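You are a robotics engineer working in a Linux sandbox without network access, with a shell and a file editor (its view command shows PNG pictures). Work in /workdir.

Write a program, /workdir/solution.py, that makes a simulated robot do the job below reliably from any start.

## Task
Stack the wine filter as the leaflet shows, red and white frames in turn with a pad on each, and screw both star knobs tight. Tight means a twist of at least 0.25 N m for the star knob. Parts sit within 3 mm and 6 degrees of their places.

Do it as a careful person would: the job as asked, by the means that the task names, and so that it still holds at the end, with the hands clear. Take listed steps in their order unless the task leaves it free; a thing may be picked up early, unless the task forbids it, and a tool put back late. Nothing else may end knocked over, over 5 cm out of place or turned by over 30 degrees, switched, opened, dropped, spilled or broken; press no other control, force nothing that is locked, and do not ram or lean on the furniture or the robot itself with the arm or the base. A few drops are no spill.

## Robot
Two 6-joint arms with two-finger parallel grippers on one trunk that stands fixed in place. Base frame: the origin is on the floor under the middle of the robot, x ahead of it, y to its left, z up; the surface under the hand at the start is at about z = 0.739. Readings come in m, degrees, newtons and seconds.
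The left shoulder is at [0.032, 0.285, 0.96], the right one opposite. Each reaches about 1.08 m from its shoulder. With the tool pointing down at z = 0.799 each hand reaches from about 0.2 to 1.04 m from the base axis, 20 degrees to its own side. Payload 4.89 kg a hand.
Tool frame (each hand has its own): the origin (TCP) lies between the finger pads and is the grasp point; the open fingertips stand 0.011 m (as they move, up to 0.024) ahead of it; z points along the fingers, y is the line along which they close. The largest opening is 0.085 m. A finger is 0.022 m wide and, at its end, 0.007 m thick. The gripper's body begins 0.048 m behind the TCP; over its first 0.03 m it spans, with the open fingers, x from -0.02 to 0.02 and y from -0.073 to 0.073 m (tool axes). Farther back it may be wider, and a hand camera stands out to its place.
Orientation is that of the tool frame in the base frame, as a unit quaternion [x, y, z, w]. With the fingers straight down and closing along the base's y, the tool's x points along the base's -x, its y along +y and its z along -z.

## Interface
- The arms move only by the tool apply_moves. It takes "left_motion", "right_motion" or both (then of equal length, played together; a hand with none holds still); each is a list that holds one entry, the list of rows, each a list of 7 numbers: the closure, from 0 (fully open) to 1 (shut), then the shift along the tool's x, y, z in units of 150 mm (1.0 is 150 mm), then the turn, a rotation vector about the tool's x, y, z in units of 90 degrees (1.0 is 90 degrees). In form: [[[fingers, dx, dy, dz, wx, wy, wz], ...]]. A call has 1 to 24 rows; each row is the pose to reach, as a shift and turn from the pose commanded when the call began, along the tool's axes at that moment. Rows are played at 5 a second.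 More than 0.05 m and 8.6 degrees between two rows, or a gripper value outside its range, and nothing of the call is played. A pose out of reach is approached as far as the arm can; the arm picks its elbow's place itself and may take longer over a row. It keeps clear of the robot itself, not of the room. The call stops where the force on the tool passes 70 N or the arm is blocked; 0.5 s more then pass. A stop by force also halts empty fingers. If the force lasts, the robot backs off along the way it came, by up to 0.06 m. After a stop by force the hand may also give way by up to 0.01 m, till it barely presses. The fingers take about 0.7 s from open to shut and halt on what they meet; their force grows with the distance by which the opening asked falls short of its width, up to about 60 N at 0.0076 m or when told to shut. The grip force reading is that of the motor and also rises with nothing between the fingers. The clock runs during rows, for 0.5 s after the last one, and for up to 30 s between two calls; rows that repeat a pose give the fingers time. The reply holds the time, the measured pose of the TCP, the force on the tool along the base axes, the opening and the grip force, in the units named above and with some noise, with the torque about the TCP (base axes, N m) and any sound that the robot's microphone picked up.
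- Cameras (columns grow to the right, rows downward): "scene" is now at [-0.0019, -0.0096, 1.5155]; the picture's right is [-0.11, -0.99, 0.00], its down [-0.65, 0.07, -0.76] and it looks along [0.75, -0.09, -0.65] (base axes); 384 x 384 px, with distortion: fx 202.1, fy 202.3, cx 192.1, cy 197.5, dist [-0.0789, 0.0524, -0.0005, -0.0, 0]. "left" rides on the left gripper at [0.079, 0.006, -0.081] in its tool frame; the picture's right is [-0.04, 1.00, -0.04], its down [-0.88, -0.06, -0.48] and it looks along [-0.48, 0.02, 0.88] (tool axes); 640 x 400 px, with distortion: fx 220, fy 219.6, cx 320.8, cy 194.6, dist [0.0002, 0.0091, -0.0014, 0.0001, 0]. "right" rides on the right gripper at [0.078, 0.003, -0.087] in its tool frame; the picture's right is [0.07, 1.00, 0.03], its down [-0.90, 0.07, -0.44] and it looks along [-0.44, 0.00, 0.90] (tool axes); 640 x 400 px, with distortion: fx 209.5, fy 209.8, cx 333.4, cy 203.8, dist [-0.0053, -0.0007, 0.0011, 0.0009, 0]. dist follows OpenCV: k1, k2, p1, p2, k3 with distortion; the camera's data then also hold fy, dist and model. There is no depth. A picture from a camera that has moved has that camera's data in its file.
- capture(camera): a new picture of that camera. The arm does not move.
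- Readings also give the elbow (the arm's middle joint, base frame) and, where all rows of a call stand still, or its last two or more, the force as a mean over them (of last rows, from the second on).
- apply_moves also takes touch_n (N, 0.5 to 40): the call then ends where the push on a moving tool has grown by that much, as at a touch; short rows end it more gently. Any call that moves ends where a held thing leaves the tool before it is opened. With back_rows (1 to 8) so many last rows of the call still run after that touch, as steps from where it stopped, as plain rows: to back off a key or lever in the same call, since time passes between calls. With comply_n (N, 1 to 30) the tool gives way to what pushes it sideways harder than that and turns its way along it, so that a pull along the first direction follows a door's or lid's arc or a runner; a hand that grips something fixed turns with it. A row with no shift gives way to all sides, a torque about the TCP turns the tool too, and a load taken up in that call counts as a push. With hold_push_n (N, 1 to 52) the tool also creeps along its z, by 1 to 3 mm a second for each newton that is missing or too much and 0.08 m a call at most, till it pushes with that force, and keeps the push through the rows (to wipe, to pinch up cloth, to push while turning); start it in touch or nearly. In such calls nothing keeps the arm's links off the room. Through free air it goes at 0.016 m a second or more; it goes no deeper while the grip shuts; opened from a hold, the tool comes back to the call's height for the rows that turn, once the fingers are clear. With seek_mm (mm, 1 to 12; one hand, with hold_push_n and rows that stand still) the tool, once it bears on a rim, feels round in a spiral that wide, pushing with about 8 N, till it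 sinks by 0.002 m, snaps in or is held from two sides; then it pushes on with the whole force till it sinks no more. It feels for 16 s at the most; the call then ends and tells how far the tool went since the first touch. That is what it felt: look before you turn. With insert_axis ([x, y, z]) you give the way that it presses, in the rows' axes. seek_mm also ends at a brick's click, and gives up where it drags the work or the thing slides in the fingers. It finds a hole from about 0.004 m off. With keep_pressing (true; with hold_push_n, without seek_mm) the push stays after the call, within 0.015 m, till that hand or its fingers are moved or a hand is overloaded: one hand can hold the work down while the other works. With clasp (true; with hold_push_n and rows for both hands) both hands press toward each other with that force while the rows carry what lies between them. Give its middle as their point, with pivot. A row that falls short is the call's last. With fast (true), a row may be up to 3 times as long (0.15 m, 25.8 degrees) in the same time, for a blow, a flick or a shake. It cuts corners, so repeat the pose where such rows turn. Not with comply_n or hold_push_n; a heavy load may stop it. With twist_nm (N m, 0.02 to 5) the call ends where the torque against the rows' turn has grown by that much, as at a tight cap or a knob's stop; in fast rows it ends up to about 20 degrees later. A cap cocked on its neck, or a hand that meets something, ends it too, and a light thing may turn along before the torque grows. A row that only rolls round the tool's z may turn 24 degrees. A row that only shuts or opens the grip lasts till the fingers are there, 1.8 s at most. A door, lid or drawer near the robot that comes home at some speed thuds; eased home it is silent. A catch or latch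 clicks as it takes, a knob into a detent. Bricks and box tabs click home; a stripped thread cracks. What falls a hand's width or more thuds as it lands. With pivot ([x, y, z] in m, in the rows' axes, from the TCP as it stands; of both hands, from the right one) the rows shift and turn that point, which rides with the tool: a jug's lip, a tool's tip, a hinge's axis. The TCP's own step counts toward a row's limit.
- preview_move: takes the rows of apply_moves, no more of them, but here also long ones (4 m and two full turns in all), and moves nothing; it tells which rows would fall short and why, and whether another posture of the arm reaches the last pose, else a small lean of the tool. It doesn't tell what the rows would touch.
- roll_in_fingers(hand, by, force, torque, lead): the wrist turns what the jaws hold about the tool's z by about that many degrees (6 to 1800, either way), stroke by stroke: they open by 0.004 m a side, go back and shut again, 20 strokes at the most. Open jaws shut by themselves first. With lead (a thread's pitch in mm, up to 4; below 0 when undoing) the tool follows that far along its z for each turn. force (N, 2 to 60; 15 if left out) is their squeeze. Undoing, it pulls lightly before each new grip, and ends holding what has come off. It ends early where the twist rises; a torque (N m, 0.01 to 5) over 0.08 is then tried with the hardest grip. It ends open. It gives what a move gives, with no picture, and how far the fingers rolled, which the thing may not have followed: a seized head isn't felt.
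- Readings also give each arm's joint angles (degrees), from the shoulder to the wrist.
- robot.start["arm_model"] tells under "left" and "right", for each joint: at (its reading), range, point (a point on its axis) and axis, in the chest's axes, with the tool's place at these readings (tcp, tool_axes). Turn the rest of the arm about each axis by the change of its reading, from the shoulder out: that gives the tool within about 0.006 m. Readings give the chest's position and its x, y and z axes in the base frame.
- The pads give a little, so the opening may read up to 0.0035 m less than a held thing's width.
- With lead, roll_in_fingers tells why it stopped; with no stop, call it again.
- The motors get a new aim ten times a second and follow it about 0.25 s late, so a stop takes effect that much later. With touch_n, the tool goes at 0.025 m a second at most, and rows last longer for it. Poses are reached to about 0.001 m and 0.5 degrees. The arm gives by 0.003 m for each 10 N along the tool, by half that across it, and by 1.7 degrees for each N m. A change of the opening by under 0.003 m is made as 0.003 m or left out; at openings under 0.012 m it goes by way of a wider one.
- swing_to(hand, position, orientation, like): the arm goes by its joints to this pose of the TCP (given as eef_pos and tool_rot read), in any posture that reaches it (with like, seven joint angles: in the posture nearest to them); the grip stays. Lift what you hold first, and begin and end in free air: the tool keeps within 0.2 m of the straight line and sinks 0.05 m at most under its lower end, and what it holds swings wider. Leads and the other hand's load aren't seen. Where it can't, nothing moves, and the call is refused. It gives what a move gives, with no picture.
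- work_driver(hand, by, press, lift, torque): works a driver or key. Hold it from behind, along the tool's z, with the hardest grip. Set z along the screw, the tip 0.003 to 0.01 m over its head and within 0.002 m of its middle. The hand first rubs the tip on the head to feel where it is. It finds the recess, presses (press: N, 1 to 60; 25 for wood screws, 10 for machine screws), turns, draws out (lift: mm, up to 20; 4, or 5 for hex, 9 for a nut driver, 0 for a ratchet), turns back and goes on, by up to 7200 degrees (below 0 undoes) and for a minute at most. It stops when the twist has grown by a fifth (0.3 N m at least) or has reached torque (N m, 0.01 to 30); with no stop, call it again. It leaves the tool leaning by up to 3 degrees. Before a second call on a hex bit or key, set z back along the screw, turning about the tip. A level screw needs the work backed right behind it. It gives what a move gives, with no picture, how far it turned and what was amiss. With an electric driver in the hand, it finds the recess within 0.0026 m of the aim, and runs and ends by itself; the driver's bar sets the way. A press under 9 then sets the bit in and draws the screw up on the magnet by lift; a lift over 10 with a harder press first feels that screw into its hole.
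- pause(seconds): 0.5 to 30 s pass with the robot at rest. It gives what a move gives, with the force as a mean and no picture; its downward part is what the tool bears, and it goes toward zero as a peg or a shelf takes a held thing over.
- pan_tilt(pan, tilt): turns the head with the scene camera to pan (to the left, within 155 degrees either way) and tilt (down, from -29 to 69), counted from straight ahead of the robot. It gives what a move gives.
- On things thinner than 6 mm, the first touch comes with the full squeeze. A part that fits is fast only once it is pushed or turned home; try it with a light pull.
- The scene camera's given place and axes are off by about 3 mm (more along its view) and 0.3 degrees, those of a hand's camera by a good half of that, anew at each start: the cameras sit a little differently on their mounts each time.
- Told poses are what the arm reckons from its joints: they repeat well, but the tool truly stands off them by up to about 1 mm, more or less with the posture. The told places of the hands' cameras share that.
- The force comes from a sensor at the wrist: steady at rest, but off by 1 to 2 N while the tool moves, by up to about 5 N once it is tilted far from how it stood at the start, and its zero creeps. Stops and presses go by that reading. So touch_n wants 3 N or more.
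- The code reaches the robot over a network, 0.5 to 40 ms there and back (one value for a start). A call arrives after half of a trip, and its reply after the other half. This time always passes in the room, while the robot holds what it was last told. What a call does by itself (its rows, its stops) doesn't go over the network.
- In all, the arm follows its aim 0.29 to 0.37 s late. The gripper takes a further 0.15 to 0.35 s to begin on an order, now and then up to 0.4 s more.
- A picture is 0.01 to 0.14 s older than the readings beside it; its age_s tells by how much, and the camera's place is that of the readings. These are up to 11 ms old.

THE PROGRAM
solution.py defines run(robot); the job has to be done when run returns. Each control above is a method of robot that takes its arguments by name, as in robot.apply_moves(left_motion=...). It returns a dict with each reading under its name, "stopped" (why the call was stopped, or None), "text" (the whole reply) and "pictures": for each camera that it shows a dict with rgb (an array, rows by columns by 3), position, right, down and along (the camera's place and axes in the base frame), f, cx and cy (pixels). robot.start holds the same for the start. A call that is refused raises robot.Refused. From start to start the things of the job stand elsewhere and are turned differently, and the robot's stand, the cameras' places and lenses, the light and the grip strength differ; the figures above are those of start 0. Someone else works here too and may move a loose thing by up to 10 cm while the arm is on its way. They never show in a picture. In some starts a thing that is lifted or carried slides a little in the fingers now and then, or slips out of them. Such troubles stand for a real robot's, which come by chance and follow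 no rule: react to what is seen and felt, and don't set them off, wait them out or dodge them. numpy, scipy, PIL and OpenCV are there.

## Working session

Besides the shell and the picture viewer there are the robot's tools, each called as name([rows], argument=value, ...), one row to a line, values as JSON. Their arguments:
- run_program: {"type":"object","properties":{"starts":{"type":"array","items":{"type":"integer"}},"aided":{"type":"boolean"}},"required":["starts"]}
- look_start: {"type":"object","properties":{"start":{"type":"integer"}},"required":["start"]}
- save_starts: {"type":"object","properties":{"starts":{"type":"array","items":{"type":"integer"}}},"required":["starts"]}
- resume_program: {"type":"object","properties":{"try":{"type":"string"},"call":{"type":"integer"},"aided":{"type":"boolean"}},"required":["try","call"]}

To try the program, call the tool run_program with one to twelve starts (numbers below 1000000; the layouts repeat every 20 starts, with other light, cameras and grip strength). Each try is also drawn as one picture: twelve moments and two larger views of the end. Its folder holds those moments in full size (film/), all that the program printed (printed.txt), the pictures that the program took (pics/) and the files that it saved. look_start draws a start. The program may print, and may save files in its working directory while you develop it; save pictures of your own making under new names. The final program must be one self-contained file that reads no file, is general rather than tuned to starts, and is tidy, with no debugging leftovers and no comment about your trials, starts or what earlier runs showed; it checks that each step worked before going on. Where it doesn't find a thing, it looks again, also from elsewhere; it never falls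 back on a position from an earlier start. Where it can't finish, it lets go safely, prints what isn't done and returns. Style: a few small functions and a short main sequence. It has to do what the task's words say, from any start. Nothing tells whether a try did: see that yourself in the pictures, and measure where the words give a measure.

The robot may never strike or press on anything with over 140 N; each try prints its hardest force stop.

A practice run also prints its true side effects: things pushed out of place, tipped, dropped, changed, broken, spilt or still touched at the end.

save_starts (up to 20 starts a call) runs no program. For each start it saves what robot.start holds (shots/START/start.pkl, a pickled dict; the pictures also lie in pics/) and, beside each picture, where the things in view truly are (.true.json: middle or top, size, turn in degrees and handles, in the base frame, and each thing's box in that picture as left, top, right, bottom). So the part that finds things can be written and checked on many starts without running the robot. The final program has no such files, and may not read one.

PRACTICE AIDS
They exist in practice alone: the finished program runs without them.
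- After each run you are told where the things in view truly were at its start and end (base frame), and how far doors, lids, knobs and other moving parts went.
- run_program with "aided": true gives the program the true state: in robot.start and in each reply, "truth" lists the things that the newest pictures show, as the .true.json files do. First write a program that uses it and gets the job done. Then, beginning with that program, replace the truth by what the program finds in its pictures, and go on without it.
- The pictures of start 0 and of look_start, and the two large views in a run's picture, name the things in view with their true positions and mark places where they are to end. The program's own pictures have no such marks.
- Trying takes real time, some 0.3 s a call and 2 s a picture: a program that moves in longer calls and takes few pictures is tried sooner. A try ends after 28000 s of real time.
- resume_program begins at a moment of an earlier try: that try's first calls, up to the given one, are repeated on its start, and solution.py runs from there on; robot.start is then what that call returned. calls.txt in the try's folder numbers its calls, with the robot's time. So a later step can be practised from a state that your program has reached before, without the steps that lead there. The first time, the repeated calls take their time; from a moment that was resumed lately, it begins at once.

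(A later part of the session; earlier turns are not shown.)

```bash
cd /workdir && cat src/a_geom.py src/d_move.py
```

```text
"""Stack the wine filter as its leaflet shows and screw both star knobs tight.

The arm nearer to the filter base builds the stack; the other one fetches what lies out of its reach.
Poses are 4x4 matrices, in metres and degrees. A flat part has its origin in the middle of its top face,
with x through its two holes. A knob has it in the middle of its star, with z pointing away from its hub.
"""
import itertools
from contextlib import suppress
from dataclasses import dataclass

import cv2
import numpy as np
from numpy.linalg import inv, norm
from scipy import ndimage
from scipy.optimize import least_squares
from scipy.spatial import cKDTree
from scipy.spatial.transform import Rotation

# Sizes of the kit at scale 1; its true scale is measured by the cameras.
PORT, PORT_RADIUS = 0.0347, 0.003
ROD, HOLE_RADIUS, ROD_HEIGHT, SHOULDER = 0.052, 0.0044, 0.0835, 0.0615
BODY, PLATE, EAR_END, EAR_SIDE, BAR, RIM = 0.0405, 0.0401, 0.064, 0.0132, 0.0066, 0.0292
SLAB = (0.076, 0.0473)
BOARD, TABLE, LEAFLET = -0.0172, -0.0267, 0.19
WASHER_RADIUS, WASHER_BORE = 0.011, 0.0046
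STAR_FLAT, STAR_HALF, HUB_RADIUS, HUB_END = 0.0154, 0.0065, 0.008, 0.0185
THICK = {"red": 0.0114, "white": 0.0114, "pad": 0.0038, "plate": 0.0076, "washer": 0.0024, "knob": HUB_END}
KNOB_HEIGHT = {0: HUB_END, 90: STAR_FLAT, 180: STAR_HALF}
FRAMES, SMALL = ("red", "white"), ("washer", "knob")
NAMES = {"red": "red frame", "white": "white frame", "pad": "pad", "plate": "pressure plate", "washer": "washer",
         "knob": "star knob"}

# Half the side of the square searched in a picture; the grid and the least score for matching a knob.
FIELD, SKETCH_STEP, KNOB_SCORE = 0.26, 0.0008, 0.34


class Stuck(Exception):
    """The job cannot go on."""


class Lost(Exception):
    """A try at one part has failed; it can be tried anew."""


# ---------------------------------------------------------------- geometry

def pose(x=0.0, y=0.0, z=0.0, yaw=0.0, pitch=0.0, roll=0.0):
    return rigid([x, y, z], Rotation.from_euler("ZYX", [yaw, pitch, roll], degrees=True).as_matrix())


def rigid(position, axes):
    matrix = np.eye(4)
    matrix[:3, :3], matrix[:3, 3] = axes, position
    return matrix


def turn(vector):
    return Rotation.from_rotvec(vector, degrees=True).as_matrix()


def turn_of(matrix):
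    return Rotation.from_matrix(matrix[:3, :3]).as_rotvec(degrees=True)


def nudge(six):
    return rigid(six[:3], turn(six[3:6]))


def apply(frame, points):
    return np.asarray(points) @ frame[:3, :3].T + frame[:3, 3]


def yaw_of(vector):
    return np.degrees(np.arctan2(vector[1], vector[0]))


def tilt_of(frame):
    return np.degrees(np.arccos(np.clip(frame[2, 2], -1, 1)))


def apart(a, b):
    return norm(a[:2, 3] - b[:2, 3])


def gap(a, b):
    """How far two poses differ, a degree counting as a millimetre."""
    return norm(a[:3, 3] - b[:3, 3]) + norm(turn_of(inv(a) @ b)) / 1000


def at_height(frame, z):
    return pose(z=z - frame[2, 3]) @ frame


def first(pair):
    return pair[0]


def outline(*segments):
    """Points and outward normals along clockwise segments of one quadrant, mirrored into all four."""
    rows = []
    for x0, y0, x1, y1 in segments:
        length = np.hypot(x1 - x0, y1 - y0)
        for t in np.linspace(0.002, length - 0.002, int(length / 0.003)) / length:
            rows.append([[x0 + t * (x1 - x0), y0 + t * (y1 - y0), 0], [(y0 - y1) / length, (x1 - x0) / length, 0]])
    return np.vstack([np.array(rows) * [x, y, 1] for x in (1, -1) for y in (1, -1)])


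def circle(count):
    angles = np.arange(count) * 2 * np.pi / count
    return np.c_[np.cos(angles), np.sin(angles), np.zeros(count)]


PORTS = PORT * np.array([[1, 1, 0], [-1, 1, 0], [-1, -1, 0], [1, -1, 0]])
STAR = circle(48) * (0.0157 - 0.0017 * np.cos(np.arange(48) * np.pi / 4))[:, None]
HUB = circle(24) * HUB_RADIUS
EARS = outline((BODY, EAR_SIDE, EAR_END, EAR_SIDE), (EAR_END, EAR_SIDE, EAR_END, 0))
SHEET = np.vstack([EARS, outline((0, BODY, BODY, BODY), (BODY, BODY, BODY, EAR_SIDE))])
WINDOWS = outline((0, BAR, RIM, BAR), (RIM, BAR, RIM, RIM), (RIM, RIM, 0, RIM))
HOLES = np.vstack([np.stack([HOLE_RADIUS * circle(16) + [x, 0, 0], -circle(16)], 1) for x in (ROD, -ROD)])
EDGES = {
    "red": np.vstack([SHEET, HOLES, WINDOWS]),
    "white": np.vstack([SHEET, HOLES, WINDOWS]),
    "pad": np.vstack([SHEET, HOLES]),
    "plate": np.vstack([EARS, HOLES, outline((0, PLATE, PLATE, PLATE), (PLATE, PLATE, PLATE, EAR_SIDE))]),
    "base": outline((0, SLAB[1], *SLAB), (*SLAB, SLAB[0], 0)),
    "washer": np.vstack([np.stack([WASHER_RADIUS * circle(40), circle(40)], 1),
                         np.stack([WASHER_BORE * circle(16), -circle(16)], 1)]),
}


@dataclass(eq=False)
class Thing:
    kind: str
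    pose: np.ndarray




# ---------------------------------------------------------------- moving

TIP, WIDEST = 0.023, 0.0853
DOWN = pose(pitch=180)


class Arm:
    """One arm. `aim` is the pose it was last told, `tcp` the one it reads; it travels at the height `ceiling`."""

    def __init__(self, robot, side):
        self.robot, self.side, self.sign = robot, side, 1 if side == "left" else -1
        self.root = np.array([0.06, 0.42 * self.sign, 0.96])
        self.home = pose(0.35, 0.6 * self.sign, 1.03) @ DOWN
        self.camera_error, self.opening, self.ceiling, self.other = np.zeros(9), WIDEST, 0.97, None
        self.read(robot.start)
        self.aim = self.tcp

    def read(self, reply):
        position, quaternion, self.width, self.force, self.torque = (
            np.array(reply[f"{self.side}_{name}"]) for name in ("eef_pos", "tool_rot", "width", "contact_force", "ft_torque"))
        self.tcp = rigid(position, Rotation.from_quat(quaternion).as_matrix())

    def posture(self, tool):
        """Where the forearm ends for a tool pose, and how far the last joint is rolled."""
        wrist = apply(tool, [0, 0, -0.242])
        ahead = (wrist - self.root)[:2]
        heading = np.arctan2(ahead[1], ahead[0]) + self.sign * np.arcsin(min(0.127 / norm(ahead), 1))
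        sideways = np.array([-np.sin(heading), np.cos(heading), 0])
        link = np.cross(tool[:3, 2], sideways)
        roll = np.degrees(np.arctan2(link @ tool[:3, 1], -link @ tool[:3, 0]))
        return wrist - 0.1 * link / norm(link) + self.sign * 0.127 * sideways, roll

    def stretch(self, tool):
        return norm(self.posture(tool)[0] - self.root)

    def reaches(self, tool):
        wrist = tool @ pose(z=-0.242)
        return (self.stretch(tool) < 0.805 and abs(self.posture(tool)[1]) < 165 and wrist[0, 3] > 0.3
                and min(apart(tool, self.other.home), apart(wrist, self.other.home)) > 0.27)

    def above(self, tool):
        tool = at_height(tool, max(tool[2, 3], self.ceiling))
        while self.stretch(tool) > 0.808:
            tool = pose(*0.005 * (self.root - tool[:3, 3])[:2]) @ tool
        return tool

    def line(self, start, goal, step=0.045):
        """Poses on the way to a goal, rolling the way round that the last joint allows."""
        change = start[:3, :3].T @ goal[:3, :3]
        roll = 2 * np.degrees(np.arctan2(*Rotation.from_matrix(change).as_quat()[2:]))
        roll += 360 * round((self.posture(goal)[1] - self.posture(start)[1] - roll) / 360)
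        lean, shift = turn_of(change @ turn([0, 0, -roll])), goal[:3, 3] - start[:3, 3]
        count = int(max(norm(shift) / step, np.hypot(roll, norm(lean)) / 8)) + 1
        return [rigid(start[:3, 3] + t * shift, start[:3, :3] @ turn(t * lean) @ turn([0, 0, t * roll]))
                for t in np.arange(1, count + 1) / count]

    def play(self, poses, **options):
        """Go through the poses; return why the hand stopped short, or an empty text."""
        for part in np.array_split(np.array(poses), (len(poses) + 21) // 22):
            rows = [np.r_[1 - self.opening / WIDEST, row[:3, 3] / 0.15, turn_of(row) / 90].tolist()
                    for row in inv(self.aim) @ part]
            reply = self.robot.apply_moves(**{f"{self.side}_motion": [rows]}, **options)
            self.read(reply)
            start, self.aim, stop = self.aim, part[-1], reply["stopped"] or ""
            if "row's line" in stop:
                way = (self.aim - start)[:3, 3]
                self.aim = pose(*way * (way @ (self.tcp - self.aim)[:3, 3]) / (way @ way)) @ self.aim
            elif stop or gap(self.aim, self.tcp) > 0.012:
                self.aim, stop = self.tcp, stop or "out of reach"
            elif "hold_push_n" in options:
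                self.aim = at_height(self.aim, self.tcp[2, 3])
            if "left the tool" in stop:
                raise Lost("it left the fingers")
            if stop:
                return stop
        return ""

    def move(self, goal, step=0.045, **options):
        return self.play(self.line(self.aim, goal, step), **options)

    def grip(self, opening):
        self.opening = np.clip(opening, 0, WIDEST)
        self.play([self.aim] * 4)

    def travel(self, goal, opening=None):
        """Up, over and down through free air."""
        if self.aim[2, 3] < self.ceiling - 0.01:
            clear = pose(z=0.01) @ self.aim
            self.play(self.line(self.aim, clear, 0.006) + self.line(clear, self.above(self.aim), 0.03))
        self.opening = self.opening if opening is None else opening
        over = self.above(goal)
        for _ in range(3):
            self.play(self.line(self.aim, over) + [over] + self.line(over, goal, 0.03))
            drift = inv(self.aim) @ self.tcp
            if gap(self.aim, self.tcp) < 0.004 and gap(self.aim, goal) < 0.001:
                self.aim = self.aim @ nudge(0.4 * np.r_[drift[:3, 3], turn_of(drift)])
                return
            self.aim = self.tcp
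        raise Lost(f"the {self.side} hand does not get to its goal")

    def park(self):
        if gap(self.aim, self.home) > 0.02:
            self.travel(self.home, WIDEST)

    def viewpoint(self, place, aside=0.0, height=0.15, ahead=0.04):
        """A tool pose to look at a place along its x; the hand leans as much as its reach demands."""
        axis = np.cross([0, 0, 1], self.root - place[:3, 3])
        for lean in range(0, 45, 3):
            leaning = rigid(place[:3, 3], turn(lean * axis / norm(axis)) @ place[:3, :3])
            tool = leaning @ pose(ahead, aside, height) @ DOWN
            if self.stretch(at_height(tool, max(tool[2, 3], self.ceiling))) < 0.805:
                break
        return self.above(tool)

    def look(self, scale, tool=None):
        if tool is not None:
            self.other.park()
            self.travel(tool, WIDEST)
        return View(self.robot.capture(camera=self.side)["pictures"][self.side], self.camera_error, scale)
```

```bash
cd /workdir && cat src/e_bench.py src/f_plan.py
```

```text
# ---------------------------------------------------------------- finding things

class Bench:
    """What is known of the work. `base` lies on the base's top between the rods, with y away from the robot."""

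    def __init__(self, robot):
        self.main, self.helper = Arm(robot, "left"), Arm(robot, "right")
        self.main.other, self.helper.other = self.helper, self.main
        self.base, self.scale = pose(z=0.739 - TABLE, yaw=-90), 1.0
        self.things, self.fitted, self.bare, self.load = [], [], [], None

    def at(self, x, y, z=0.0, yaw=0.0):
        return self.base @ pose(x, y, z * self.scale, yaw)

    def floors(self):
        return [self.at(0, 0, z)[2, 3] for z in (TABLE, BOARD)]

    def ground(self, view, z):
        """The level patch at height z that a view shows best."""
        level = self.at(0, 0, z)
        return rigid(view.on_level(view.eye + 2 * view.pose[:3, 2] - [0, 0, 1], level[2, 3]), level[:3, :3])

    def is_loose(self, thing):
        """Whether a thing lies on the bench, and is neither on the rods nor a part of the base or the leaflet."""
        x, y, z = apply(inv(self.base), thing.pose[:3, 3]) / self.scale
        on_rods = np.hypot(abs(x) - ROD * (thing.kind in SMALL), y) < 0.005
        in_base = thing.kind in SMALL and abs(x) < 0.085 and -0.08 < y < 0.055 and z < 0.02
        return abs(x) < 0.58 and y < LEAFLET + 0.12 * (abs(x) > 0.28) and not on_rods and not in_base

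    def nearest_arm(self, place):
        tool = rigid(place[:3, 3], DOWN[:3, :3])
        return self.main if self.main.reaches(tool) else min(self.main, self.helper, key=lambda arm: arm.stretch(tool))


def find_base(bench):
    """The base is the one square of ports with a wide slab round it."""
    for x, y in itertools.product((0.72, 0.6, 0.8), (0.05, -0.2, 0.25)):
        arm = bench.main if y > 0 else bench.helper
        view = arm.look(1.0, arm.above(pose(x, y) @ DOWN))
        for both in squares(view, bench.ground(view, 0)):
            slab, frame = max(((support(view, f, EDGES["base"], 0.002), f) for f in both), key=first)
            if slab > 0.7 and slab > max(support(view, f, SHEET, 0.002) for f in both) + 0.15:
                return pose(*frame[:3, 3], yaw_of(frame[:3, 0]) % 180 - 180)
    raise Stuck("the filter base is not to be seen")


def sight_ports(bench, arm, stations):
    """The base's ports as the arm sees them from each station: yaw, shift aside and height."""
    for yaw, aside, height in stations:
        view = arm.look(1.0, arm.viewpoint(bench.at(0, 0, 0, 90 + yaw), aside, height, 0.03))
        for frame, _ in squares(view, bench.base):
            if apart(frame, bench.base) < 0.03:
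                frame = min((frame @ pose(yaw=90 * k) for k in range(4)), key=lambda f: gap(f, bench.base))
                yield arm, view, *ports(view, frame, 0.002)


def calibrate(bench):
    """Find the base's pose, the kit's scale and the errors of both cameras, by pictures and one touch."""
    main, helper = sorted((bench.main, bench.helper), key=lambda arm: arm.stretch(bench.at(0, 0, 0.1, 90) @ DOWN))
    bench.main, bench.helper = main, helper
    main.ceiling = helper.ceiling = bench.base[2, 3] + 0.135
    sightings = list(sight_ports(bench, helper, [(0, 0, 0.15), (0, 0.14 * helper.sign, 0.15)]))
    sightings += sight_ports(bench, main, [(0, 0.1, 0.13), (0, -0.1, 0.13), (90, 0, 0.13), (0, 0, 0.21), (-90, 0, 0.13)])
    main.travel(bench.at(0, 0, TIP + 0.02) @ DOWN, 0.0)
    main.move(bench.at(0, 0, TIP - 0.02) @ DOWN, 0.0015, touch_n=3)
    main.move(pose(z=0.004) @ main.aim)
    if len(sightings) < 4 or not main.move(pose(z=-0.008) @ main.aim, 0.0007, touch_n=3):
        raise Stuck("the filter base cannot be measured")
    start = at_height(bench.base, main.tcp[2, 3] - TIP - 0.0005)
    slack = np.array([0.003] * 3 + [0.2] * 3 + [0.003, 1, 1])

    def misfit(x):
        bench.base, bench.scale = start @ pose(*x[:2] / 100, 0, x[2]), 1 + x[3] / 100
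        main.camera_error, helper.camera_error = x[4:13] * slack, x[13:] * slack
        rows = [x[4:]]
        for arm, view, numbers, seen in sightings:
            view.correct(arm.camera_error)
            rows.append((view.pixels(apply(bench.base, PORTS[numbers] * bench.scale)) - seen).ravel()
                        / (0.2 if arm is main else 0.5))
        return np.concatenate(rows)

    misfit(least_squares(misfit, np.zeros(22)).x)
    main.ceiling = helper.ceiling = bench.base[2, 3] + 0.15


def note(bench, view):
    """Remember the loose things that a view shows, and return them."""
    ground, seen = bench.ground(view, -0.0075), []
    for thing in (*find_sheets(view, ground), *find_plate(view, ground), *find_knobs(view, ground, bench.floors()),
                  *find_washers(view, ground), *find_washers(view, bench.at(0, 0, 0.07), 0.06)):
        if bench.is_loose(thing):
            bench.things = [t for t in bench.things if t.kind != thing.kind or apart(t.pose, thing.pose) > 0.03] + [thing]
            seen.append(thing)
    return [thing for thing in seen if thing in bench.things]


def is_bare(view, spot):
    points = grid(spot, 0.08, 0.002)
    slopes = np.gradient(cv2.GaussianBlur(darkness(view.colours(points)), (0, 0), 1))
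    return view.shows(points).all() and np.hypot(*slopes).max() < 0.06


def survey(bench, shift=0.0):
    """Look over the whole bench for parts, and for bare spots in front of the base to set parts down on."""
    spots = [bench.at(x, y, TABLE) for y in (-0.21, -0.26) for x in np.linspace(-0.24, 0.24, 7)]
    rows, views = [0.13 - shift, -shift, -0.13 - shift, -0.26 - shift], []
    for column in (0.33 + shift, shift, -0.33 - shift):
        rows.reverse()
        arm = min(bench.main, bench.helper, key=lambda a: norm(a.root - bench.at(column * bench.main.sign, 0)[:3, 3]))
        for row in rows:
            views.append(arm.look(bench.scale, arm.viewpoint(bench.at(column * bench.main.sign, row, 0, 90), height=0.18)))
            note(bench, views[-1])
    bench.bare = [spot for spot in spots if any(is_bare(view, spot) for view in views)]


def read_leaflet(bench):
    """The colours of the frames from the bottom up."""
    for aside in (0, 0.06, -0.06):
        tool = bench.at(aside, 0.12, 0.26, 90) @ pose(pitch=-40) @ DOWN
        colour = first_colour(bench.main.look(bench.scale, bench.main.above(tool)), bench.at(0, 0.2, TABLE) @ pose(roll=63))
        if colour:
            return 2 * (FRAMES if colour == FRAMES[0] else FRAMES[::-1])
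    raise Stuck("the leaflet cannot be read")


def examine(bench, thing):
    """Look closely at a thing; return it as it lies now, or None if it is not there."""
    arm, place = bench.nearest_arm(thing.pose), pose(*thing.pose[:2, 3], bench.base[2, 3], yaw_of(bench.base[:3, 1]))
    asides = (0.16 * arm.sign, -0.16 * arm.sign, 0) if thing.kind in SMALL else (0,)
    views = [arm.look(bench.scale, arm.viewpoint(place, aside)) for aside in asides]
    bench.things.remove(thing)
    near = [t for t in note(bench, views[-1]) if t.kind == thing.kind and apart(t.pose, thing.pose) < 0.04]
    if thing.kind not in SMALL:
        return near[0] if near else None
    bench.things = [t for t in bench.things if t not in near]
    guess = (near + [thing])[0].pose
    if thing.kind == "knob":
        score, frame = fit_knob(views, guess[:3, 3], bench.floors())
        found = Thing("knob", frame) if score > KNOB_SCORE else None
    else:
        found = triangulate_washer(views, guess)
        found = found and triangulate_washer(views, found.pose)
    bench.things += [found] if found else []
    return found


def locate(bench, kind):
    """The nearest loose thing of a kind, freshly seen."""
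    for shift in (None, 0.06, 0.0):
        if shift is not None:
            survey(bench, shift)
        for _ in range(6):
            known = [thing for thing in bench.things if thing.kind == kind]
            thing = known and examine(bench, min(known, key=lambda t: apart(t.pose, bench.at(-0.05 * bench.main.sign, -0.23))))
            if thing:
                return thing
    raise Stuck(f"no loose {NAMES[kind]} is to be seen")


# ---------------------------------------------------------------- choosing a grasp

LEANS = (0, -10, 10, -20, 20, -30, 30, -45, -60)


@dataclass
class Hold:
    """A way to hold a thing; it also counts turned half round. With the `good` leans the thing can go on the rods."""
    width: float
    depth: float
    heading: float
    good: tuple = ()
    cost: float = 0
    x: float = 0
    y: float = 0
    cant: float = 0


@dataclass
class Grasp:
    """`tool` is the tool's pose in the frame of the thing, and `start` the thing's pose once it is gripped."""
    arm: Arm
    tool: np.ndarray
    start: np.ndarray
    width: float
    cost: float
    direct: bool


BY_EAR = [Hold(2 * EAR_SIDE, 0.0065, heading, cost=20, x=0.056) for heading in (0, 180)]
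BY_BAR = [Hold(2 * BAR, 0.009, 0, LEANS[:3])] + [
    Hold(BODY - RIM, 0.009, heading, cost=15 + 3 * cant, y=PORT, cant=cant) for heading in (0, 180) for cant in (0, 12, 24)]
HOLDS = {
    "red": BY_BAR + BY_EAR,
    "white": BY_BAR + BY_EAR,
    "pad": [Hold(2 * EAR_SIDE, 0.0065, 180, (0, -10, -20, -30), x=0.056)] + BY_EAR,
    "plate": [Hold(0.0112, -0.003, 90, LEANS[:7])] + BY_EAR,
    "washer": [Hold(0.0224, 0.005, 90, LEANS[:7]), Hold(0.0224, 0.002, 0, (0,), cost=60)],
    0: [Hold(2 * STAR_FLAT, 0.0065, heading, (0,)) for heading in (0, 60, 120)],
    90: [Hold(0.034, 0.012, 90)],
    180: [Hold(2 * STAR_FLAT, 0.0055, heading) for heading in (0, 60, 120)],
}


def attitude(knob):
    return 90 * round(tilt_of(knob) / 90)


def obstacles(bench, but):
    """Top points of everything that stands on the bench."""
    shapes = {"knob": np.vstack([STAR + [0, 0, STAR_HALF], HUB - [0, 0, HUB_END]]),
              "plate": np.vstack([SHEET[:, 0], np.linspace([0, -0.028, 0.018], [0, 0.028, 0.018], 9)])}
    things = [t for t in bench.things if t is not but] + [Thing(t.kind, bench.base @ t.pose) for t in bench.fitted[-2:]]
    fixed = [[x, LEAFLET + 0.5 * z, TABLE + z] for x in np.arange(-0.27, 0.27, 0.01) for z in np.arange(0, 0.27, 0.015)]
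    fixed += [[side * ROD, y, z] for side in (1, -1) for y, z in ((0.004, ROD_HEIGHT), (-0.004, ROD_HEIGHT), (-0.066, 0))]
    return np.vstack([apply(bench.base, np.vstack([fixed, EDGES["base"][:, 0] * bench.scale]))] + [
        apply(t.pose, bench.scale * (shapes[t.kind] if t.kind in shapes else EDGES[t.kind][:, 0])) for t in things])


def risk(bench, arm, tool, width, tops):
    """A cost for a tool pose that grows as the hand, a set of balls, comes near anything; infinite if it cannot be."""
    if not arm.reaches(tool):
        return np.inf
    y = width / 2 + 0.007
    half = [(0.007, y + 0.004, 0.019, 0.004), (-0.007, y + 0.004, 0.019, 0.004), (0, y + 0.004, 0.019, 0.004),
            (0, y + 0.004, 0, 0.011), (0, y + 0.014, -0.03, 0.017), (0, 0.045, -0.068, 0.024), (0.085, 0.025, -0.1, 0.03),
            (0, 0, -0.07, 0.022), (0, 0, -0.12, 0.045), (0, 0, -0.18, 0.05), (0, 0, -0.242, 0.065)]
    balls = np.vstack([half, np.multiply(half, [1, -1, 1, 1])])
    centres, radii = np.vstack([apply(tool, balls[:, :3]), arm.posture(tool)[0]]), np.r_[balls[:, 3], 0.065]
    offsets = np.maximum(centres[:, None] - tops[norm(tops - tool[:3, 3], axis=1) < 0.4], [-np.inf, -np.inf, 0])
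    room = min(np.min(norm(offsets, axis=2) - radii[:, None], initial=1),
               np.min((centres[:, 2] - radii)[radii > 0.015]) - bench.floors()[1])
    return np.inf if room < -0.006 else 10000 * max(0.003 - room, 0) + abs(arm.posture(tool)[1]) / 20


def grasps(bench, thing, tops):
    """All grasps of a thing that an arm can make, the best first."""
    key = attitude(thing.pose) if thing.kind == "knob" else thing.kind
    level, found = pose(roll=-key if thing.kind == "knob" else 0), []
    for arm, hold, lean, half_turn in itertools.product((bench.main, bench.helper), HOLDS[key], LEANS, (0, 180)):
        sine = np.sin(np.radians(lean))
        seat = level @ pose(yaw=half_turn) @ pose(hold.x * bench.scale, hold.y * bench.scale, -hold.depth)
        tool = seat @ pose(yaw=hold.heading) @ pose(-0.012 * sine, 0, 0.011 * abs(sine), 0, lean, 180) @ pose(z=-TIP)
        start = thing.pose @ seat @ pose(roll=-hold.cant) @ inv(seat)
        direct = arm is bench.main and lean in hold.good
        cost = hold.cost + abs(lean) + 80 * (not direct) + risk(bench, arm, start @ tool, hold.width, tops)
        if cost < np.inf:
            found.append(Grasp(arm, tool, start, hold.width * bench.scale, cost, direct))
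    return sorted(found, key=lambda grasp: grasp.cost)


def resting_place(bench, thing, grasp, tops, tip=0):
    """Where to set a thing down for a new grasp, a knob tipped about the line of the fingers; None if nowhere."""
    if thing.kind == "knob":
        lying = rigid([0, 0, 0], turn(tip * (thing.pose @ grasp.tool)[:3, 1]) @ thing.pose[:3, :3])
        lying = at_height(lying, KNOB_HEIGHT[attitude(lying)] * bench.scale)
        if tip and attitude(lying) >= attitude(thing.pose) or (lying @ grasp.tool)[2, 2] > -0.45:
            return None
    else:
        lying = pose(z=THICK[thing.kind] * bench.scale)
    options = [(np.inf, None)]
    for spot, yaw in itertools.product(bench.bare, range(0, 360, 30)):
        place = spot @ pose(yaw=yaw) @ lying
        if bench.main.reaches(spot @ pose(yaw=90) @ DOWN) and norm(tops[:, :2] - spot[:2, 3], axis=1).min() > 0.085:
            cost = 100 * apart(spot, bench.base) + 30 * abs(np.sin(np.radians(yaw))) * (thing.kind != "knob")
            options.append((cost + risk(bench, grasp.arm, place @ grasp.tool, grasp.width, tops), place))
    return min(options, key=first)[1]


def plan(bench, thing):
    """A grasp, and the place to set the thing down first if it cannot go on the rods with that grasp."""
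    tops = obstacles(bench, thing)
    options = grasps(bench, thing, tops)
    tipped = itertools.product(options, (90, -90)) if thing.kind == "knob" and attitude(thing.pose) else []
    for grasp, tip in [*tipped, *itertools.product(options, [0])]:
        place = None if grasp.direct else resting_place(bench, thing, grasp, tops, tip)
        if grasp.direct or place is not None:
            return grasp, place
    raise Lost("no hand can take it")
```

```bash
cd /workdir && cat src/g_job.py; cat dev.py; cat build.sh
```

```text
# ---------------------------------------------------------------- the job

TIGHT, PITCH, AROUND_KNOB = 0.4, 1.25, 0.048
SLIPS = [(0.004, 0, 0, 0, 0, 0), (0, 0, 0.003, 0, 0, 0), (0, 0, 0, 0, 6, 0), (0, 0, 0, 0, 13, 0)]


def pick(bench, thing, grasp):
    """Grip a thing and return its pose in the tool's frame."""
    arm, tool = grasp.arm, grasp.start @ grasp.tool
    arm.other.park()
    arm.travel(pose(z=0.03) @ tool, grasp.width + 0.013)
    arm.move(tool, 0.0025, touch_n=4)
    arm.grip(grasp.width - (0.003 if thing.kind == "washer" else 0.008))
    if abs(arm.width - grasp.width) > (0.0045 if thing.kind == "knob" else 0.002):
        arm.grip(grasp.width + 0.013)
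        raise Lost("the grasp missed")
    bench.load = arm, thing, grasp
    return inv(arm.aim) @ grasp.start


def release(bench):
    arm, bench.load = bench.load[0], None
    arm.grip(arm.width + 0.01)


def put_down(bench, held, place):
    arm, thing, _ = bench.load
    arm.travel(pose(z=0.018) @ place @ inv(held))
    arm.move(pose(z=-0.006) @ place @ inv(held), 0.0015, touch_n=4)
    release(bench)
    thing.pose = place


def let_go(bench):
    """Set down whatever a hand still holds."""
    if bench.load:
        arm, thing, grasp = bench.load
        place = resting_place(bench, thing, grasp, obstacles(bench, thing))
        with suppress(Lost):
            if arm.width > arm.opening + 0.001 and place is not None:
                put_down(bench, inv(grasp.tool), place)
    bench.load = None


def fetch(bench, kind):
    """Get a part into the main hand, by way of the table if need be; return its pose in the tool's frame."""
    for _ in range(6):
        thing = locate(bench, kind)
        grasp, place = plan(bench, thing)
        held = pick(bench, thing, grasp)
        if place is None:
            return held
        put_down(bench, held, place)
    raise Lost("it does not come to lie so that it can be fitted")


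def see_held(bench, kind, held):
    """How the part sits in the fingers now."""
    arm = bench.main
    if arm.width < arm.opening + 0.001:
        raise Lost("it left the fingers")
    view, tips = arm.look(bench.scale), pose(z=TIP)
    if kind == "knob":
        return held
    slack = [0.002, 0.002, 0, 0, 0, 0] if kind == "washer" else [0.003] * 3 + [3] * 3
    slips = [pose()] + [nudge(sign * np.array(slip)) for slip in SLIPS for sign in (1, -1)]
    fits = [refine(view, kind, arm.tcp @ tips @ slip @ inv(tips) @ held, slack) for slip in slips]
    scores = [support(view, fit, EDGES[kind], 0.0007) + 0.06 * (fit is fits[0]) for fit in fits]
    if max(scores) < 0.6:
        raise Lost("it has shifted in the fingers")
    return inv(arm.tcp) @ fits[np.argmax(scores)]


def thread_on(bench, kind, held, seat):
    """Get the held part over the ends of the rods, feeling round in widening spirals if it lands on them."""
    arm = bench.main
    brim = at_height(seat, bench.at(0, 0, ROD_HEIGHT + THICK[kind])[2, 3])
    turns = [brim @ pose(yaw=yaw) for yaw in range(0, 360, 60 if kind == "knob" else 180)]
    brim = min(turns, key=lambda b: arm.stretch(b @ inv(held)) + abs(arm.posture(b @ inv(held))[1]) / 10000)
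    holes = np.zeros((1, 3)) if kind in SMALL else [[ROD, 0, 0], [-ROD, 0, 0]]
    arm.travel(pose(z=0.012) @ brim @ inv(held))
    held = see_held(bench, kind, held)
    for k in itertools.chain(range(4), range(12), range(36)):
        tool = brim @ pose(*0.0006 * np.sqrt(k) * np.array([np.sin(2.4 * k), np.cos(2.4 * k)])) @ inv(held)
        arm.move(pose(z=0.0025) @ tool, 0.004)
        arm.move(pose(z=-0.0055) @ tool, 0.0008, touch_n=3)
        held = see_held(bench, kind, held)
        sunk = brim[2, 3] - apply(arm.tcp @ held, holes)[:, 2].max()
        if sunk > 0.003:
            return held
        if sunk < -0.001 and kind in SMALL:
            held = held @ pose(z=sunk)
        arm.move(pose(z=0.006) @ arm.aim, 0.004)
    raise Lost("it does not go on the rods")


def lower(bench, kind, held, seat):
    """Slide the held part down the rods. If it catches on the shoulder under their thread, stir it under a light push."""
    arm = bench.main
    underside = (arm.aim @ held)[2, 3] - THICK[kind] * bench.scale
    lowest = min(underside, *apply(arm.aim, [[0.011, 0, TIP], [-0.011, 0, TIP]])[:, 2])
    goal = pose(z=seat[2, 3] - THICK[kind] * bench.scale - lowest) @ arm.aim
    shoulder = pose(z=bench.at(0, 0, SHOULDER)[2, 3] - underside) @ arm.aim
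    if goal[2, 3] < shoulder[2, 3] - 0.0015:
        arm.move(pose(z=0.004) @ shoulder, 0.003, touch_n=5)
        for radius in (0.0007, 0.001, 0.0013, 0.0016, 0.001, 0.0013):
            if not arm.move(pose(z=-0.003) @ shoulder, 0.0008, touch_n=3) or arm.tcp[2, 3] < shoulder[2, 3] - 0.0018:
                break
            stir(arm, arm.aim @ held, radius)
    arm.move(goal, 0.003, touch_n=6)


def stir(arm, middle, radius):
    """Circle three times under a light push, turning to and fro about a middle."""
    start = arm.aim
    arm.play([pose(*radius * circle(7)[k % 7, :2], -0.0013) @ middle @ pose(yaw=0.5 * np.sin(0.3 * k)) @ inv(middle) @ start
              for k in range(21)] + [pose(z=-0.0013) @ start])


def start_thread(bench, seat):
    """Give the knob a first twist about its rod, then let go and set the hand on the rod's axis."""
    arm, start = bench.main, bench.main.aim
    arm.play([seat @ pose(yaw=-angle) @ inv(seat) @ start for angle in range(8, 121, 8)], hold_push_n=4, twist_nm=0.2)
    release(bench)
    arm.move(rigid([*seat[:2, 3], arm.aim[2, 3]], start[:3, :3]))


def spin(arm):
    """Run the knob down its thread in the fingers; tell whether it has begun to resist."""
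    start = arm.aim
    reply = arm.robot.roll_in_fingers(hand=arm.side, by=840, force=12, torque=0.08, lead=PITCH)
    arm.read(reply)
    arm.aim, arm.opening = arm.tcp, AROUND_KNOB
    arm.move(rigid(arm.aim[:3, 3], start[:3, :3]))
    return bool(reply["stopped"])


def wrench(arm):
    """Give the knob a short, slow turn, bearing down so that the filter cannot turn along; return the twist reached."""
    start, idle = arm.aim, arm.torque[2]
    arm.grip(0.0)
    growth = float(np.clip(TIGHT - arm.torque[2] + idle, 0.1, 0.6))
    stop = arm.play([start @ pose(yaw=0.8 * max(k, 0)) for k in range(-3, 19)], hold_push_n=25, twist_nm=growth)
    twist = TIGHT if "torque grew" in stop else arm.torque[2] - idle
    arm.grip(AROUND_KNOB)
    arm.move(start)
    return twist


def tighten(arm, loose):
    """Screw the knob between the open fingers down until it is tight."""
    for _ in range(20):
        twist = wrench(arm) if not loose or spin(arm) else 0.0
        if twist > 0.32:
            return
        loose = twist < 0.05
    raise Stuck("a star knob does not get tight")


def feel_top(bench, spot, clearance, force):
    """Press on a spot from above with shut fingers; return how far above the spot they stop."""
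    arm, tool = bench.main, spot @ pose(z=TIP) @ DOWN
    arm.travel(pose(z=clearance) @ tool, 0.0)
    arm.move(pose(z=-0.005) @ tool, 0.002, touch_n=force)
    return arm.tcp[2, 3] - tool[2, 3]


def see_fitted(bench, part, within=0.005):
    """The pose of the part on the rods relative to its place, as seen from above; None if it is not there."""
    view, seat = bench.main.look(bench.scale, bench.main.viewpoint(bench.at(0, 0, 0, 90))), bench.base @ part.pose
    if part.kind == "washer":
        found = [washer.pose for washer in find_washers(view, seat, 0.01) if apart(washer.pose, seat) < 0.003]
    elif part.kind == "plate":
        found = [plate.pose for plate in find_plate(view, seat, 0.1, 0.5)]
    else:
        found = [frame for z in (0, 0.03, 0.06) for frame, _ in squares(view, seat @ pose(z=z), 0.06)]
    found = [inv(seat) @ frame @ pose(yaw=90 * k) for frame in found for k in range(4) if apart(frame, seat) < within]
    return max((off for off in found if off[0, 0] > 0.75), key=lambda off: off[2, 3], default=None)


def follow(bench, off):
    """Take it that the base has slid if a part on the rods lies farther off than its play allows."""
    if off is not None and norm((apply(off, PORTS) - PORTS)[:, :2], axis=1).max() > 0.0012:
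        bench.base = bench.base @ pose(*off[:2, 3], 0, yaw_of(off[:3, 0]))


def seated(bench, part):
    """Whether a part lies in its place. One that has caught on the rods is worked down from its high end."""
    if part.kind == "knob":
        follow(bench, see_fitted(bench, next(p for p in bench.fitted if p.kind == "plate"), 0.03))
        return abs(feel_top(bench, bench.base @ part.pose @ pose(z=STAR_HALF), 0.02, 3)) < 0.003
    for _ in range(6):
        off = see_fitted(bench, part)
        if off is None or off[2, 3] < -0.6 * THICK[part.kind]:
            return False
        if off[2, 3] < 0.002:
            follow(bench, None if part.kind == "washer" else off)
            return True
        feel_top(bench, bench.base @ part.pose @ pose(np.clip(off[2, 0], -0.018, 0.018)), off[2, 3] + 0.03, 8)
        stir(bench.main, bench.main.aim, 0.0012)
    raise Stuck(f"the {NAMES[part.kind]} is caught on the rods")


def add(bench, part):
    """Fetch a part and fit it, trying anew after a mishap."""
    for _ in range(6):
        try:
            held, seat = fetch(bench, part.kind), bench.base @ part.pose
            held = thread_on(bench, part.kind, held, seat)
            bench.things.remove(bench.load[1])
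            if part.kind == "knob":
                start_thread(bench, seat)
                tighten(bench.main, loose=True)
            else:
                lower(bench, part.kind, held, seat)
                release(bench)
        except Lost as mishap:
            print(f"{NAMES[part.kind]}: {mishap}")
            let_go(bench)
        if seated(bench, part):
            bench.fitted.append(part)
            return
    raise Stuck(f"the {NAMES[part.kind]} cannot be fitted")


def retighten(bench, knob):
    arm, tool = bench.main, bench.base @ knob.pose @ pose(z=TIP - STAR_HALF, yaw=90) @ DOWN
    arm.travel(pose(z=0.02) @ tool, AROUND_KNOB)
    arm.move(tool, 0.003, touch_n=4)
    tighten(arm, loose=False)


def parts_list(colours, scale):
    """The parts in the order of fitting, each with its place relative to the base."""
    kinds = [kind for colour in colours for kind in (colour, "pad")] + ["plate", "washer", "knob"]
    tops = np.cumsum([THICK[kind] for kind in kinds])
    return [Thing(kind, pose(x * scale, 0, top * scale))
            for kind, top in zip(kinds, tops) for x in ((ROD, -ROD) if kind in SMALL else (0,))]


def run(robot):
    bench, parts = Bench(robot), parts_list(2 * FRAMES, 1.0)
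    try:
        bench.base = find_base(bench)
        calibrate(bench)
        parts = parts_list(read_leaflet(bench), bench.scale)
        survey(bench)
        for part in parts:
            add(bench, part)
        for knob in parts[-2:]:
            retighten(bench, knob)
    except (Stuck, Lost, robot.Refused) as trouble:
        let_go(bench)
        print(f"Stopped: {trouble}. Not done:", ", ".join(NAMES[part.kind] for part in parts[len(bench.fitted):]))
    for arm in (bench.main, bench.helper):
        with suppress(Lost):
            arm.park()


# ======== DEV ========
import pickle as _pk, time as _tm
np.set_printoptions(suppress=True, linewidth=200, precision=2)
_S = {'clock': 0, 'n': 0, 'bench': None, 'ctx': [], 'truth': None}
def _six(m): return None if m is None else np.r_[m[:3, 3] * 1000, turn_of(m)].round(2)
def _rel(m): return None if m is None else _six(inv(_S['bench'].base) @ m).round(1)
def _log(*a):
    with open('log.txt', 'a') as f: _print('%6.1f' % _S['clock'], ' ' * len(_S['ctx']), *a, file=f)
_print = print
def print(*a): _log('PRINT', *a); _print('%.0f' % _S['clock'], *a)
def _safe(f):
    try: f()
    except Exception as e: _log('LOGERR', repr(e))
def _wrap(name, after=None, before=None):
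    f = globals()[name]
    def g(*a, **k):
        if a and isinstance(a[0], Bench): _S['bench'] = a[0]
        if name == 'see_held': _S['held'] = a[1:]
        if before: _safe(lambda: _log(name + '>', *before(*a)))
        _S['ctx'].append(name)
        try: r = f(*a, **k)
        finally: _S['ctx'].pop()
        if after: _safe(lambda: _log(name, *after(r, *a)))
        return r
    globals()[name] = g
def _read(self, reply, f=Arm.read):
    f(self, reply); _S['clock'] = reply['clock']
    extra = [l for l in reply.get('text', '').split('\n') if l.strip() and not l.startswith(('left_', 'right_', 'chest', 'head', 'clock', 'stopped', 'fingers rolled', 'strokes'))]
    if extra and reply['clock'] > 0: _log('TEXT', extra)
    if reply.get('stopped') and 'as much as was asked' not in reply['stopped']: _log('STOP', reply['stopped'])
    if 'fingers rolled' in reply: _log('ROLL', [l for l in reply['text'].split('\n') if not l.startswith(('left_', 'right_', 'chest', 'head', 'clock'))], _rel(self.tcp @ DOWN), self.force, self.torque, self.width)
Arm.read = _read
def _play(self, poses, f=Arm.play, **k):
    r = f(self, poses, **k)
    if k or r or gap(self.aim, self.tcp) > 0.003 or _S['ctx'][-1:] == ['thread_on']:
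        _log('  .', self.side[0], _S['ctx'][-1:], 'SHORT' if r == 'out of reach' else 'TOUCH' if r else '', _rel(self.tcp)[:3], 'lag', (_S['bench'].base[:3, :3].T @ (self.tcp - self.aim)[:3, 3] * 1000).round(1), turn_of(self.tcp @ inv(self.aim)).round(1), 'F', (_S['bench'].base[:3, :3].T @ self.force).round(1), 'w', self.width, *(['T', self.torque, 'yaw %.1f' % yaw_of(self.tcp[:3, 0])] if 'twist_nm' in k else []))
    return r
Arm.play = _play
def _look(self, scale, tool=None, f=Arm.look):
    v = f(self, scale, tool); b = _S['bench']; p = dict(v.picture); p['rgb'] = cv2.imencode('.png', np.asarray(p['rgb']))[1]
    _pk.dump(dict(p=p, err=self.camera_error, scale=scale, tcp=self.tcp, base=b.base, ctx=list(_S['ctx']), truth=_S['truth'], held=_S.get('held'), side=self.side, clock=_S['clock']), open('v%03d.pkl' % _S['n'], 'wb')); _S['n'] += 1
    return v
Arm.look = _look
_v = lambda: 'v%d' % (_S['n'] - 1)
_wrap('find_base', lambda r, b: [_v(), _six(r)])
_wrap('calibrate', lambda r, b: [_v(), b.main.side, _six(b.base), 'scale %.4f' % b.scale, *[a.camera_error * ([1e3] * 3 + [1] * 3 + [100, 1, 1]) for a in (b.main, b.helper)]])
_wrap('read_leaflet', lambda r, b: [_v(), r])
_wrap('survey', lambda r, b, *a: [_v(), sorted(t.kind for t in b.things), 'bare', len(b.bare)])
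_wrap('examine', lambda r, b, t: [_v(), t.kind, _rel(t.pose), '->', r and _rel(r.pose)])
_wrap('plan', lambda r, b, t: [r[0].arm.side, 'cost %.0f' % r[0].cost, 'tip', (apply(r[0].tool, [0, 0, TIP]) * 1000).round(), 'lean %.0f' % (180 - tilt_of(r[0].start @ r[0].tool)), 'place', _rel(r[1])])
_wrap('pick', lambda r, b, t, g: [g.arm.width, _six(g.tool @ r)[:3]])
_wrap('put_down')
_wrap('see_held', lambda r, b, k, h: [_v(), _six(inv(h) @ r), 'at', _six(inv(b.base) @ b.main.tcp @ r)[:3], 'yaw %.2f' % ((yaw_of((inv(b.base) @ b.main.tcp @ r)[:3, 0]) + 90) % 180 - 90), 'tilt %.1f' % tilt_of(b.main.tcp @ r)])
_wrap('thread_on')
_wrap('lower')
_wrap('start_thread')
_wrap('tighten')
_wrap('retighten', before=lambda b, p: ['====='])
_wrap('wrench', lambda r, a: [round(r, 3)])
_wrap('stir', lambda r, *a: [a[2]])
_wrap('feel_top', lambda r, *a: [round(r * 1000, 1)])
_wrap('see_fitted', lambda r, b, p: [_v(), _six(r)])
_wrap('seated')
_wrap('add', before=lambda b, p: ['=====', len(b.fitted), p.kind, 'cpu %.0f' % _tm.process_time()])
_run = run
class _Spy:
    def __init__(self, robot): self.r = robot
    def __getattr__(self, name): return getattr(self.r, name)
    def capture(self, **k):
        reply = self.r.capture(**k); _S['truth'] = reply.get('truth'); return reply
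def run(robot):
    try: _run(_Spy(robot))
    except Exception:
        import traceback; _log('CRASH', traceback.format_exc()); raise
    _log('END cpu %.0f' % _tm.process_time())
#!/bin/sh
# usage: build.sh [extra files]; concatenates src into solution.py
cat src/*.py "$@" > solution.py && python3 -m py_compile solution.py && wc -l solution.py
```

```bash
cd /workdir && cat sm.py; grep -n "LOGERR\|CRASH" runs/014_start42/log.txt | head -3; awk '/===== 7 pad/,0' runs/014_start49/log.txt | cut -c1-200 | head -70
```

```text
# summary of dev logs: sm.py 014
import sys, glob, re
for d in sorted(glob.glob(f'/workdir/runs/{sys.argv[1]}*')):
    out = []; cur = None
    for l in open(d + '/log.txt'):
        m = re.search(r'add> ===== (\d+) (\w+)', l)
        if m: out.append(' ' + m.group(2)[:2] + ':')
        elif 'retighten>' in l: out.append(' re:')
        elif ' calibrate v' in l: out.append(l.split()[3][0] + re.search(r'scale (\S+)', l).group(1)[:5])
        elif ' survey v' in l: out.append('S')
        elif "['thread_on'] TOUCH" in l: out.append('t')
        elif "['put_down'] " in l: out.append('R')
        elif ' stir ' in l: out.append('s')
        elif "['feel_top']" in l: out.append('f')
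        elif 'SHORT' in l: out.append('!')
        elif 'ROLL' in l: out.append('o')
        elif ' wrench ' in l: out.append('W' if float(l.split()[-1]) > 0.32 else 'w')
        elif re.search(r'examine .* None', l): out.append('?')
        elif 'PRINT' in l: out.append('{%s %s}' % (l.split()[0], l.split(':', 1)[1].strip()[:38]))
        elif 'CRASH' in l or 'LOGERR' in l: out.append('CRASH')
        elif ' END ' in l: out.append(' END ' + l.split()[0])
    print(d.split('/')[-1], ''.join(out))
451: 835.9    LOGERR TypeError('<lambda>() takes 3 positional arguments but 4 were given')
474: 873.3    LOGERR TypeError('<lambda>() takes 3 positional arguments but 4 were given')
595:1127.0    LOGERR TypeError('<lambda>() takes 3 positional arguments but 4 were given')
 440.4  add> ===== 7 pad cpu 52
 444.3    TEXT ["right joints allow a turn about the tool's z of: [230.0, -120.0]"]
 449.1    TEXT ["left joints allow a turn about the tool's z of: [170.0, -170.0]"]
 449.1   examine v51 pad [-213.   115.9   -3.8   -0.1   -0.2   70.8] -> [-213.5  115.7   -4.     0.    -0.5 -109.3]
 449.1   plan right cost 26 tip [54.  0. -3.] lean 20 place None
 455.4    TEXT ["left joints allow a turn about the tool's z of: [120.0, -230.0]"]
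 458.4    TEXT ["right joints allow a turn about the tool's z of: [250.0, -90.0]"]
 461.5    TEXT ["right joints allow a turn about the tool's z of: [290.0, -50.0]"]
 464.7    TEXT ["right joints allow a turn about the tool's z of: [290.0, -50.0]"]
 464.7      . r ['pick']  [-234.3   56.4   16. ] lag [-0.3 -0.9  0.8] [ 0.   0.1 -0. ] F [ 0.1 -0.6  0.4] w 0.04
 466.7    TEXT ["right joints allow a turn about the tool's z of: [290.0, -50.0]"]
 466.7   pick 0.0275 [ 0. -0.  0.]
 468.8    TEXT ["right joints allow a turn about the tool's z of: [290.0, -50.0]"]
 468.8      . r ['thread_on']  [-230.6   53.3  150.2] lag [ 0.1 -0.6  0.2] [ 0.   0.1 -0. ] F [ 0.3 -0.4 -0.4] w 0.0275
 473.0    TEXT ["right joints allow a turn about the tool's z of: [170.0, -170.0]"]
 477.0    TEXT ["right joints allow a turn about the tool's z of: [70.0, -270.0]"]
 477.0      . r ['thread_on']  [ 61.6  -0.7 121.9] lag [-0.4 -0.7  0.3] [-0.1  0.   0.2] F [-0.5 -0.2  0.2] w 0.0285
 477.0    see_held v52 [-0.03 -5.43 -8.72 -3.94 -6.97  5.22] at [-0.37 -6.29 94.23] yaw 5.64 tilt 8.1
 479.4    TEXT ["right joints allow a turn about the tool's z of: [60.0, -280.0]"]
 479.4      . r ['thread_on']  [ 65.   -1.7 113.6] lag [-0.   0.3  0.4] [ 0.2 -0.   0.1] F [-0.7 -0.3  0.1] w 0.0285
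 482.0    TEXT ["right joints allow a turn about the tool's z of: [60.0, -280.0]"]
 482.0      . r ['thread_on']  [ 65.1  -1.7 104.8] lag [ 0.1  0.3 -0.4] [0.3 0.1 0.1] F [-0.2 -0.1  0.2] w 0.0285
 482.0    see_held v53 [-0.05  0.17  0.51 -0.06 -0.07 -0.09] at [-0.07  0.35 85.62] yaw 0.02 tilt 0.3
 484.4    TEXT ["right joints allow a turn about the tool's z of: [60.0, -280.0]"]
 484.4      . r ['lower']  [65.1 -1.8 91.3] lag [0.1 0.3 0. ] [ 0.2 -0.   0.1] F [-0.3 -0.5  0.5] w 0.0285
 486.9    TEXT ["right joints allow a turn about the tool's z of: [60.0, -280.0]"]
 486.9      . r ['lower']  [65.  -2.1 83.8] lag [-0.  -0.1 -0.5] [0.3 0.1 0.1] F [-0.3 -0.6  0.2] w 0.0285
 487.7    TEXT ["right joints allow a turn about the tool's z of: [60.0, -280.0]"]
 487.7      . r ['lower']  [65.  -1.9 84.6] lag [ 0.   0.1 -0.1] [0.3 0.1 0.1] F [-0.2 -0.6  0.2] w 0.0285
 489.7   TEXT ["right joints allow a turn about the tool's z of: [60.0, -280.0]"]
 491.1     TEXT ["right joints allow a turn about the tool's z of: [60.0, -280.0]"]
 494.8     TEXT ["right joints allow a turn about the tool's z of: [150.0, -190.0]"]
 494.8    see_fitted v54 None
 498.6    TEXT ["right joints allow a turn about the tool's z of: [230.0, -120.0]"]
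 501.5    TEXT ["left joints allow a turn about the tool's z of: [160.0, -180.0]"]
 504.2    TEXT ["left joints allow a turn about the tool's z of: [160.0, -180.0]"]
 506.8    TEXT ["left joints allow a turn about the tool's z of: [160.0, -180.0]"]
 509.4    TEXT ["left joints allow a turn about the tool's z of: [160.0, -180.0]"]
 514.6    TEXT ["left joints allow a turn about the tool's z of: [120.0, -230.0]"]
 518.9    TEXT ["right joints allow a turn about the tool's z of: [150.0, -200.0]"]
 522.2    TEXT ["right joints allow a turn about the tool's z of: [140.0, -200.0]"]
 526.8    TEXT ["right joints allow a turn about the tool's z of: [140.0, -210.0]"]
 530.1    TEXT ["right joints allow a turn about the tool's z of: [130.0, -210.0]"]
 534.5    TEXT ["right joints allow a turn about the tool's z of: [190.0, -150.0]"]
 537.4    TEXT ["right joints allow a turn about the tool's z of: [180.0, -160.0]"]
 540.2    TEXT ["right joints allow a turn about the tool's z of: [180.0, -160.0]"]
 543.2    TEXT ["right joints allow a turn about the tool's z of: [180.0, -160.0]"]
 543.2   survey v66 ['knob', 'knob', 'knob', 'knob', 'knob', 'pad', 'plate', 'washer', 'washer', 'washer', 'washer'] bare 5
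 547.5    TEXT ["right joints allow a turn about the tool's z of: [150.0, -190.0]"]
 547.5   examine v67 pad [   6.6   46.4    2.   -18.9   15.1 -174.2] -> [   6.9   46.     1.6  -18.6   14.8 -174.2]
 547.5   plan right cost 68 tip [-56.   0.  -5.] lean 24 place None
 553.3    TEXT ["right joints allow a turn about the tool's z of: [70.0, -270.0]"]
 556.5    TEXT ["right joints allow a turn about the tool's z of: [70.0, -270.0]"]
 556.5      . r ['pick'] TOUCH [69.6 48.7 10.6] lag [0.3 0.1 0. ] [-0.4 -0.1 -0.1] F [-0.1 -0.3  0.8] w 0.04
 558.5    TEXT ["right joints allow a turn about the tool's z of: [70.0, -270.0]"]
 558.5   pick 0.0275 [-0.8   0.7  -3.64]
 560.5    TEXT ["right joints allow a turn about the tool's z of: [70.0, -270.0]"]
 560.5      . r ['thread_on']  [ 69.8  48.4 150.2] lag [ 0.4 -0.2  0.2] [ 0.2 -0.1 -0. ] F [-0.2 -0.3 -0.5] w 0.0275
 562.1    TEXT ["right joints allow a turn about the tool's z of: [70.0, -280.0]"]
 562.1      . r ['thread_on']  [ 59.    1.  124.2] lag [-0.3  0.3 -0.2] [-0.3 -0.1 -0.3] F [0.1 0.1 0.2] w 0.0275
 562.1    see_held v68 [ 1.37 -0.01 -0.77  0.17 -0.13  0.71] at [ -1.61   0.72 101.47] yaw 0.43 tilt 0.1
 564.1    TEXT ["right joints allow a turn about the tool's z of: [60.0, -280.0]"]
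 564.1      . r ['thread_on']  [ 60.1   0.1 116.1] lag [-0.5  0.2  0.3] [-0. -0.  0.] F [0.1 0.3 0.3] w 0.0275
 566.8    TEXT ["right joints allow a turn about the tool's z of: [60.0, -280.0]"]
 566.8      . r ['thread_on']  [ 60.1  -0.  107.9] lag [-0.5  0.1  0.1] [-0. -0.  0.] F [-0.1  0.2  0.3] w 0.0275
 566.8    see_held v69 [-0.2   0.03 -0.13  0.06  0.08 -0.11] at [-0.26  0.1  85.14] yaw -0.10 tilt 0.1
 569.1    TEXT ["right joints allow a turn about the tool's z of: [60.0, -280.0]"]
 569.1      . r ['lower']  [60.8 -0.2 94.5] lag [ 0.2 -0.  -0.1] [-0. -0.  0.] F [-0.   0.5  0.3] w 0.0275
 571.6    TEXT ["right joints allow a turn about the tool's z of: [60.0, -280.0]"]
 571.6      . r ['lower']  [61.  -0.  87.7] lag [0.3 0.1 0.1] [-0. -0.  0.] F [-0.1  0.2  0.5] w 0.0275
```

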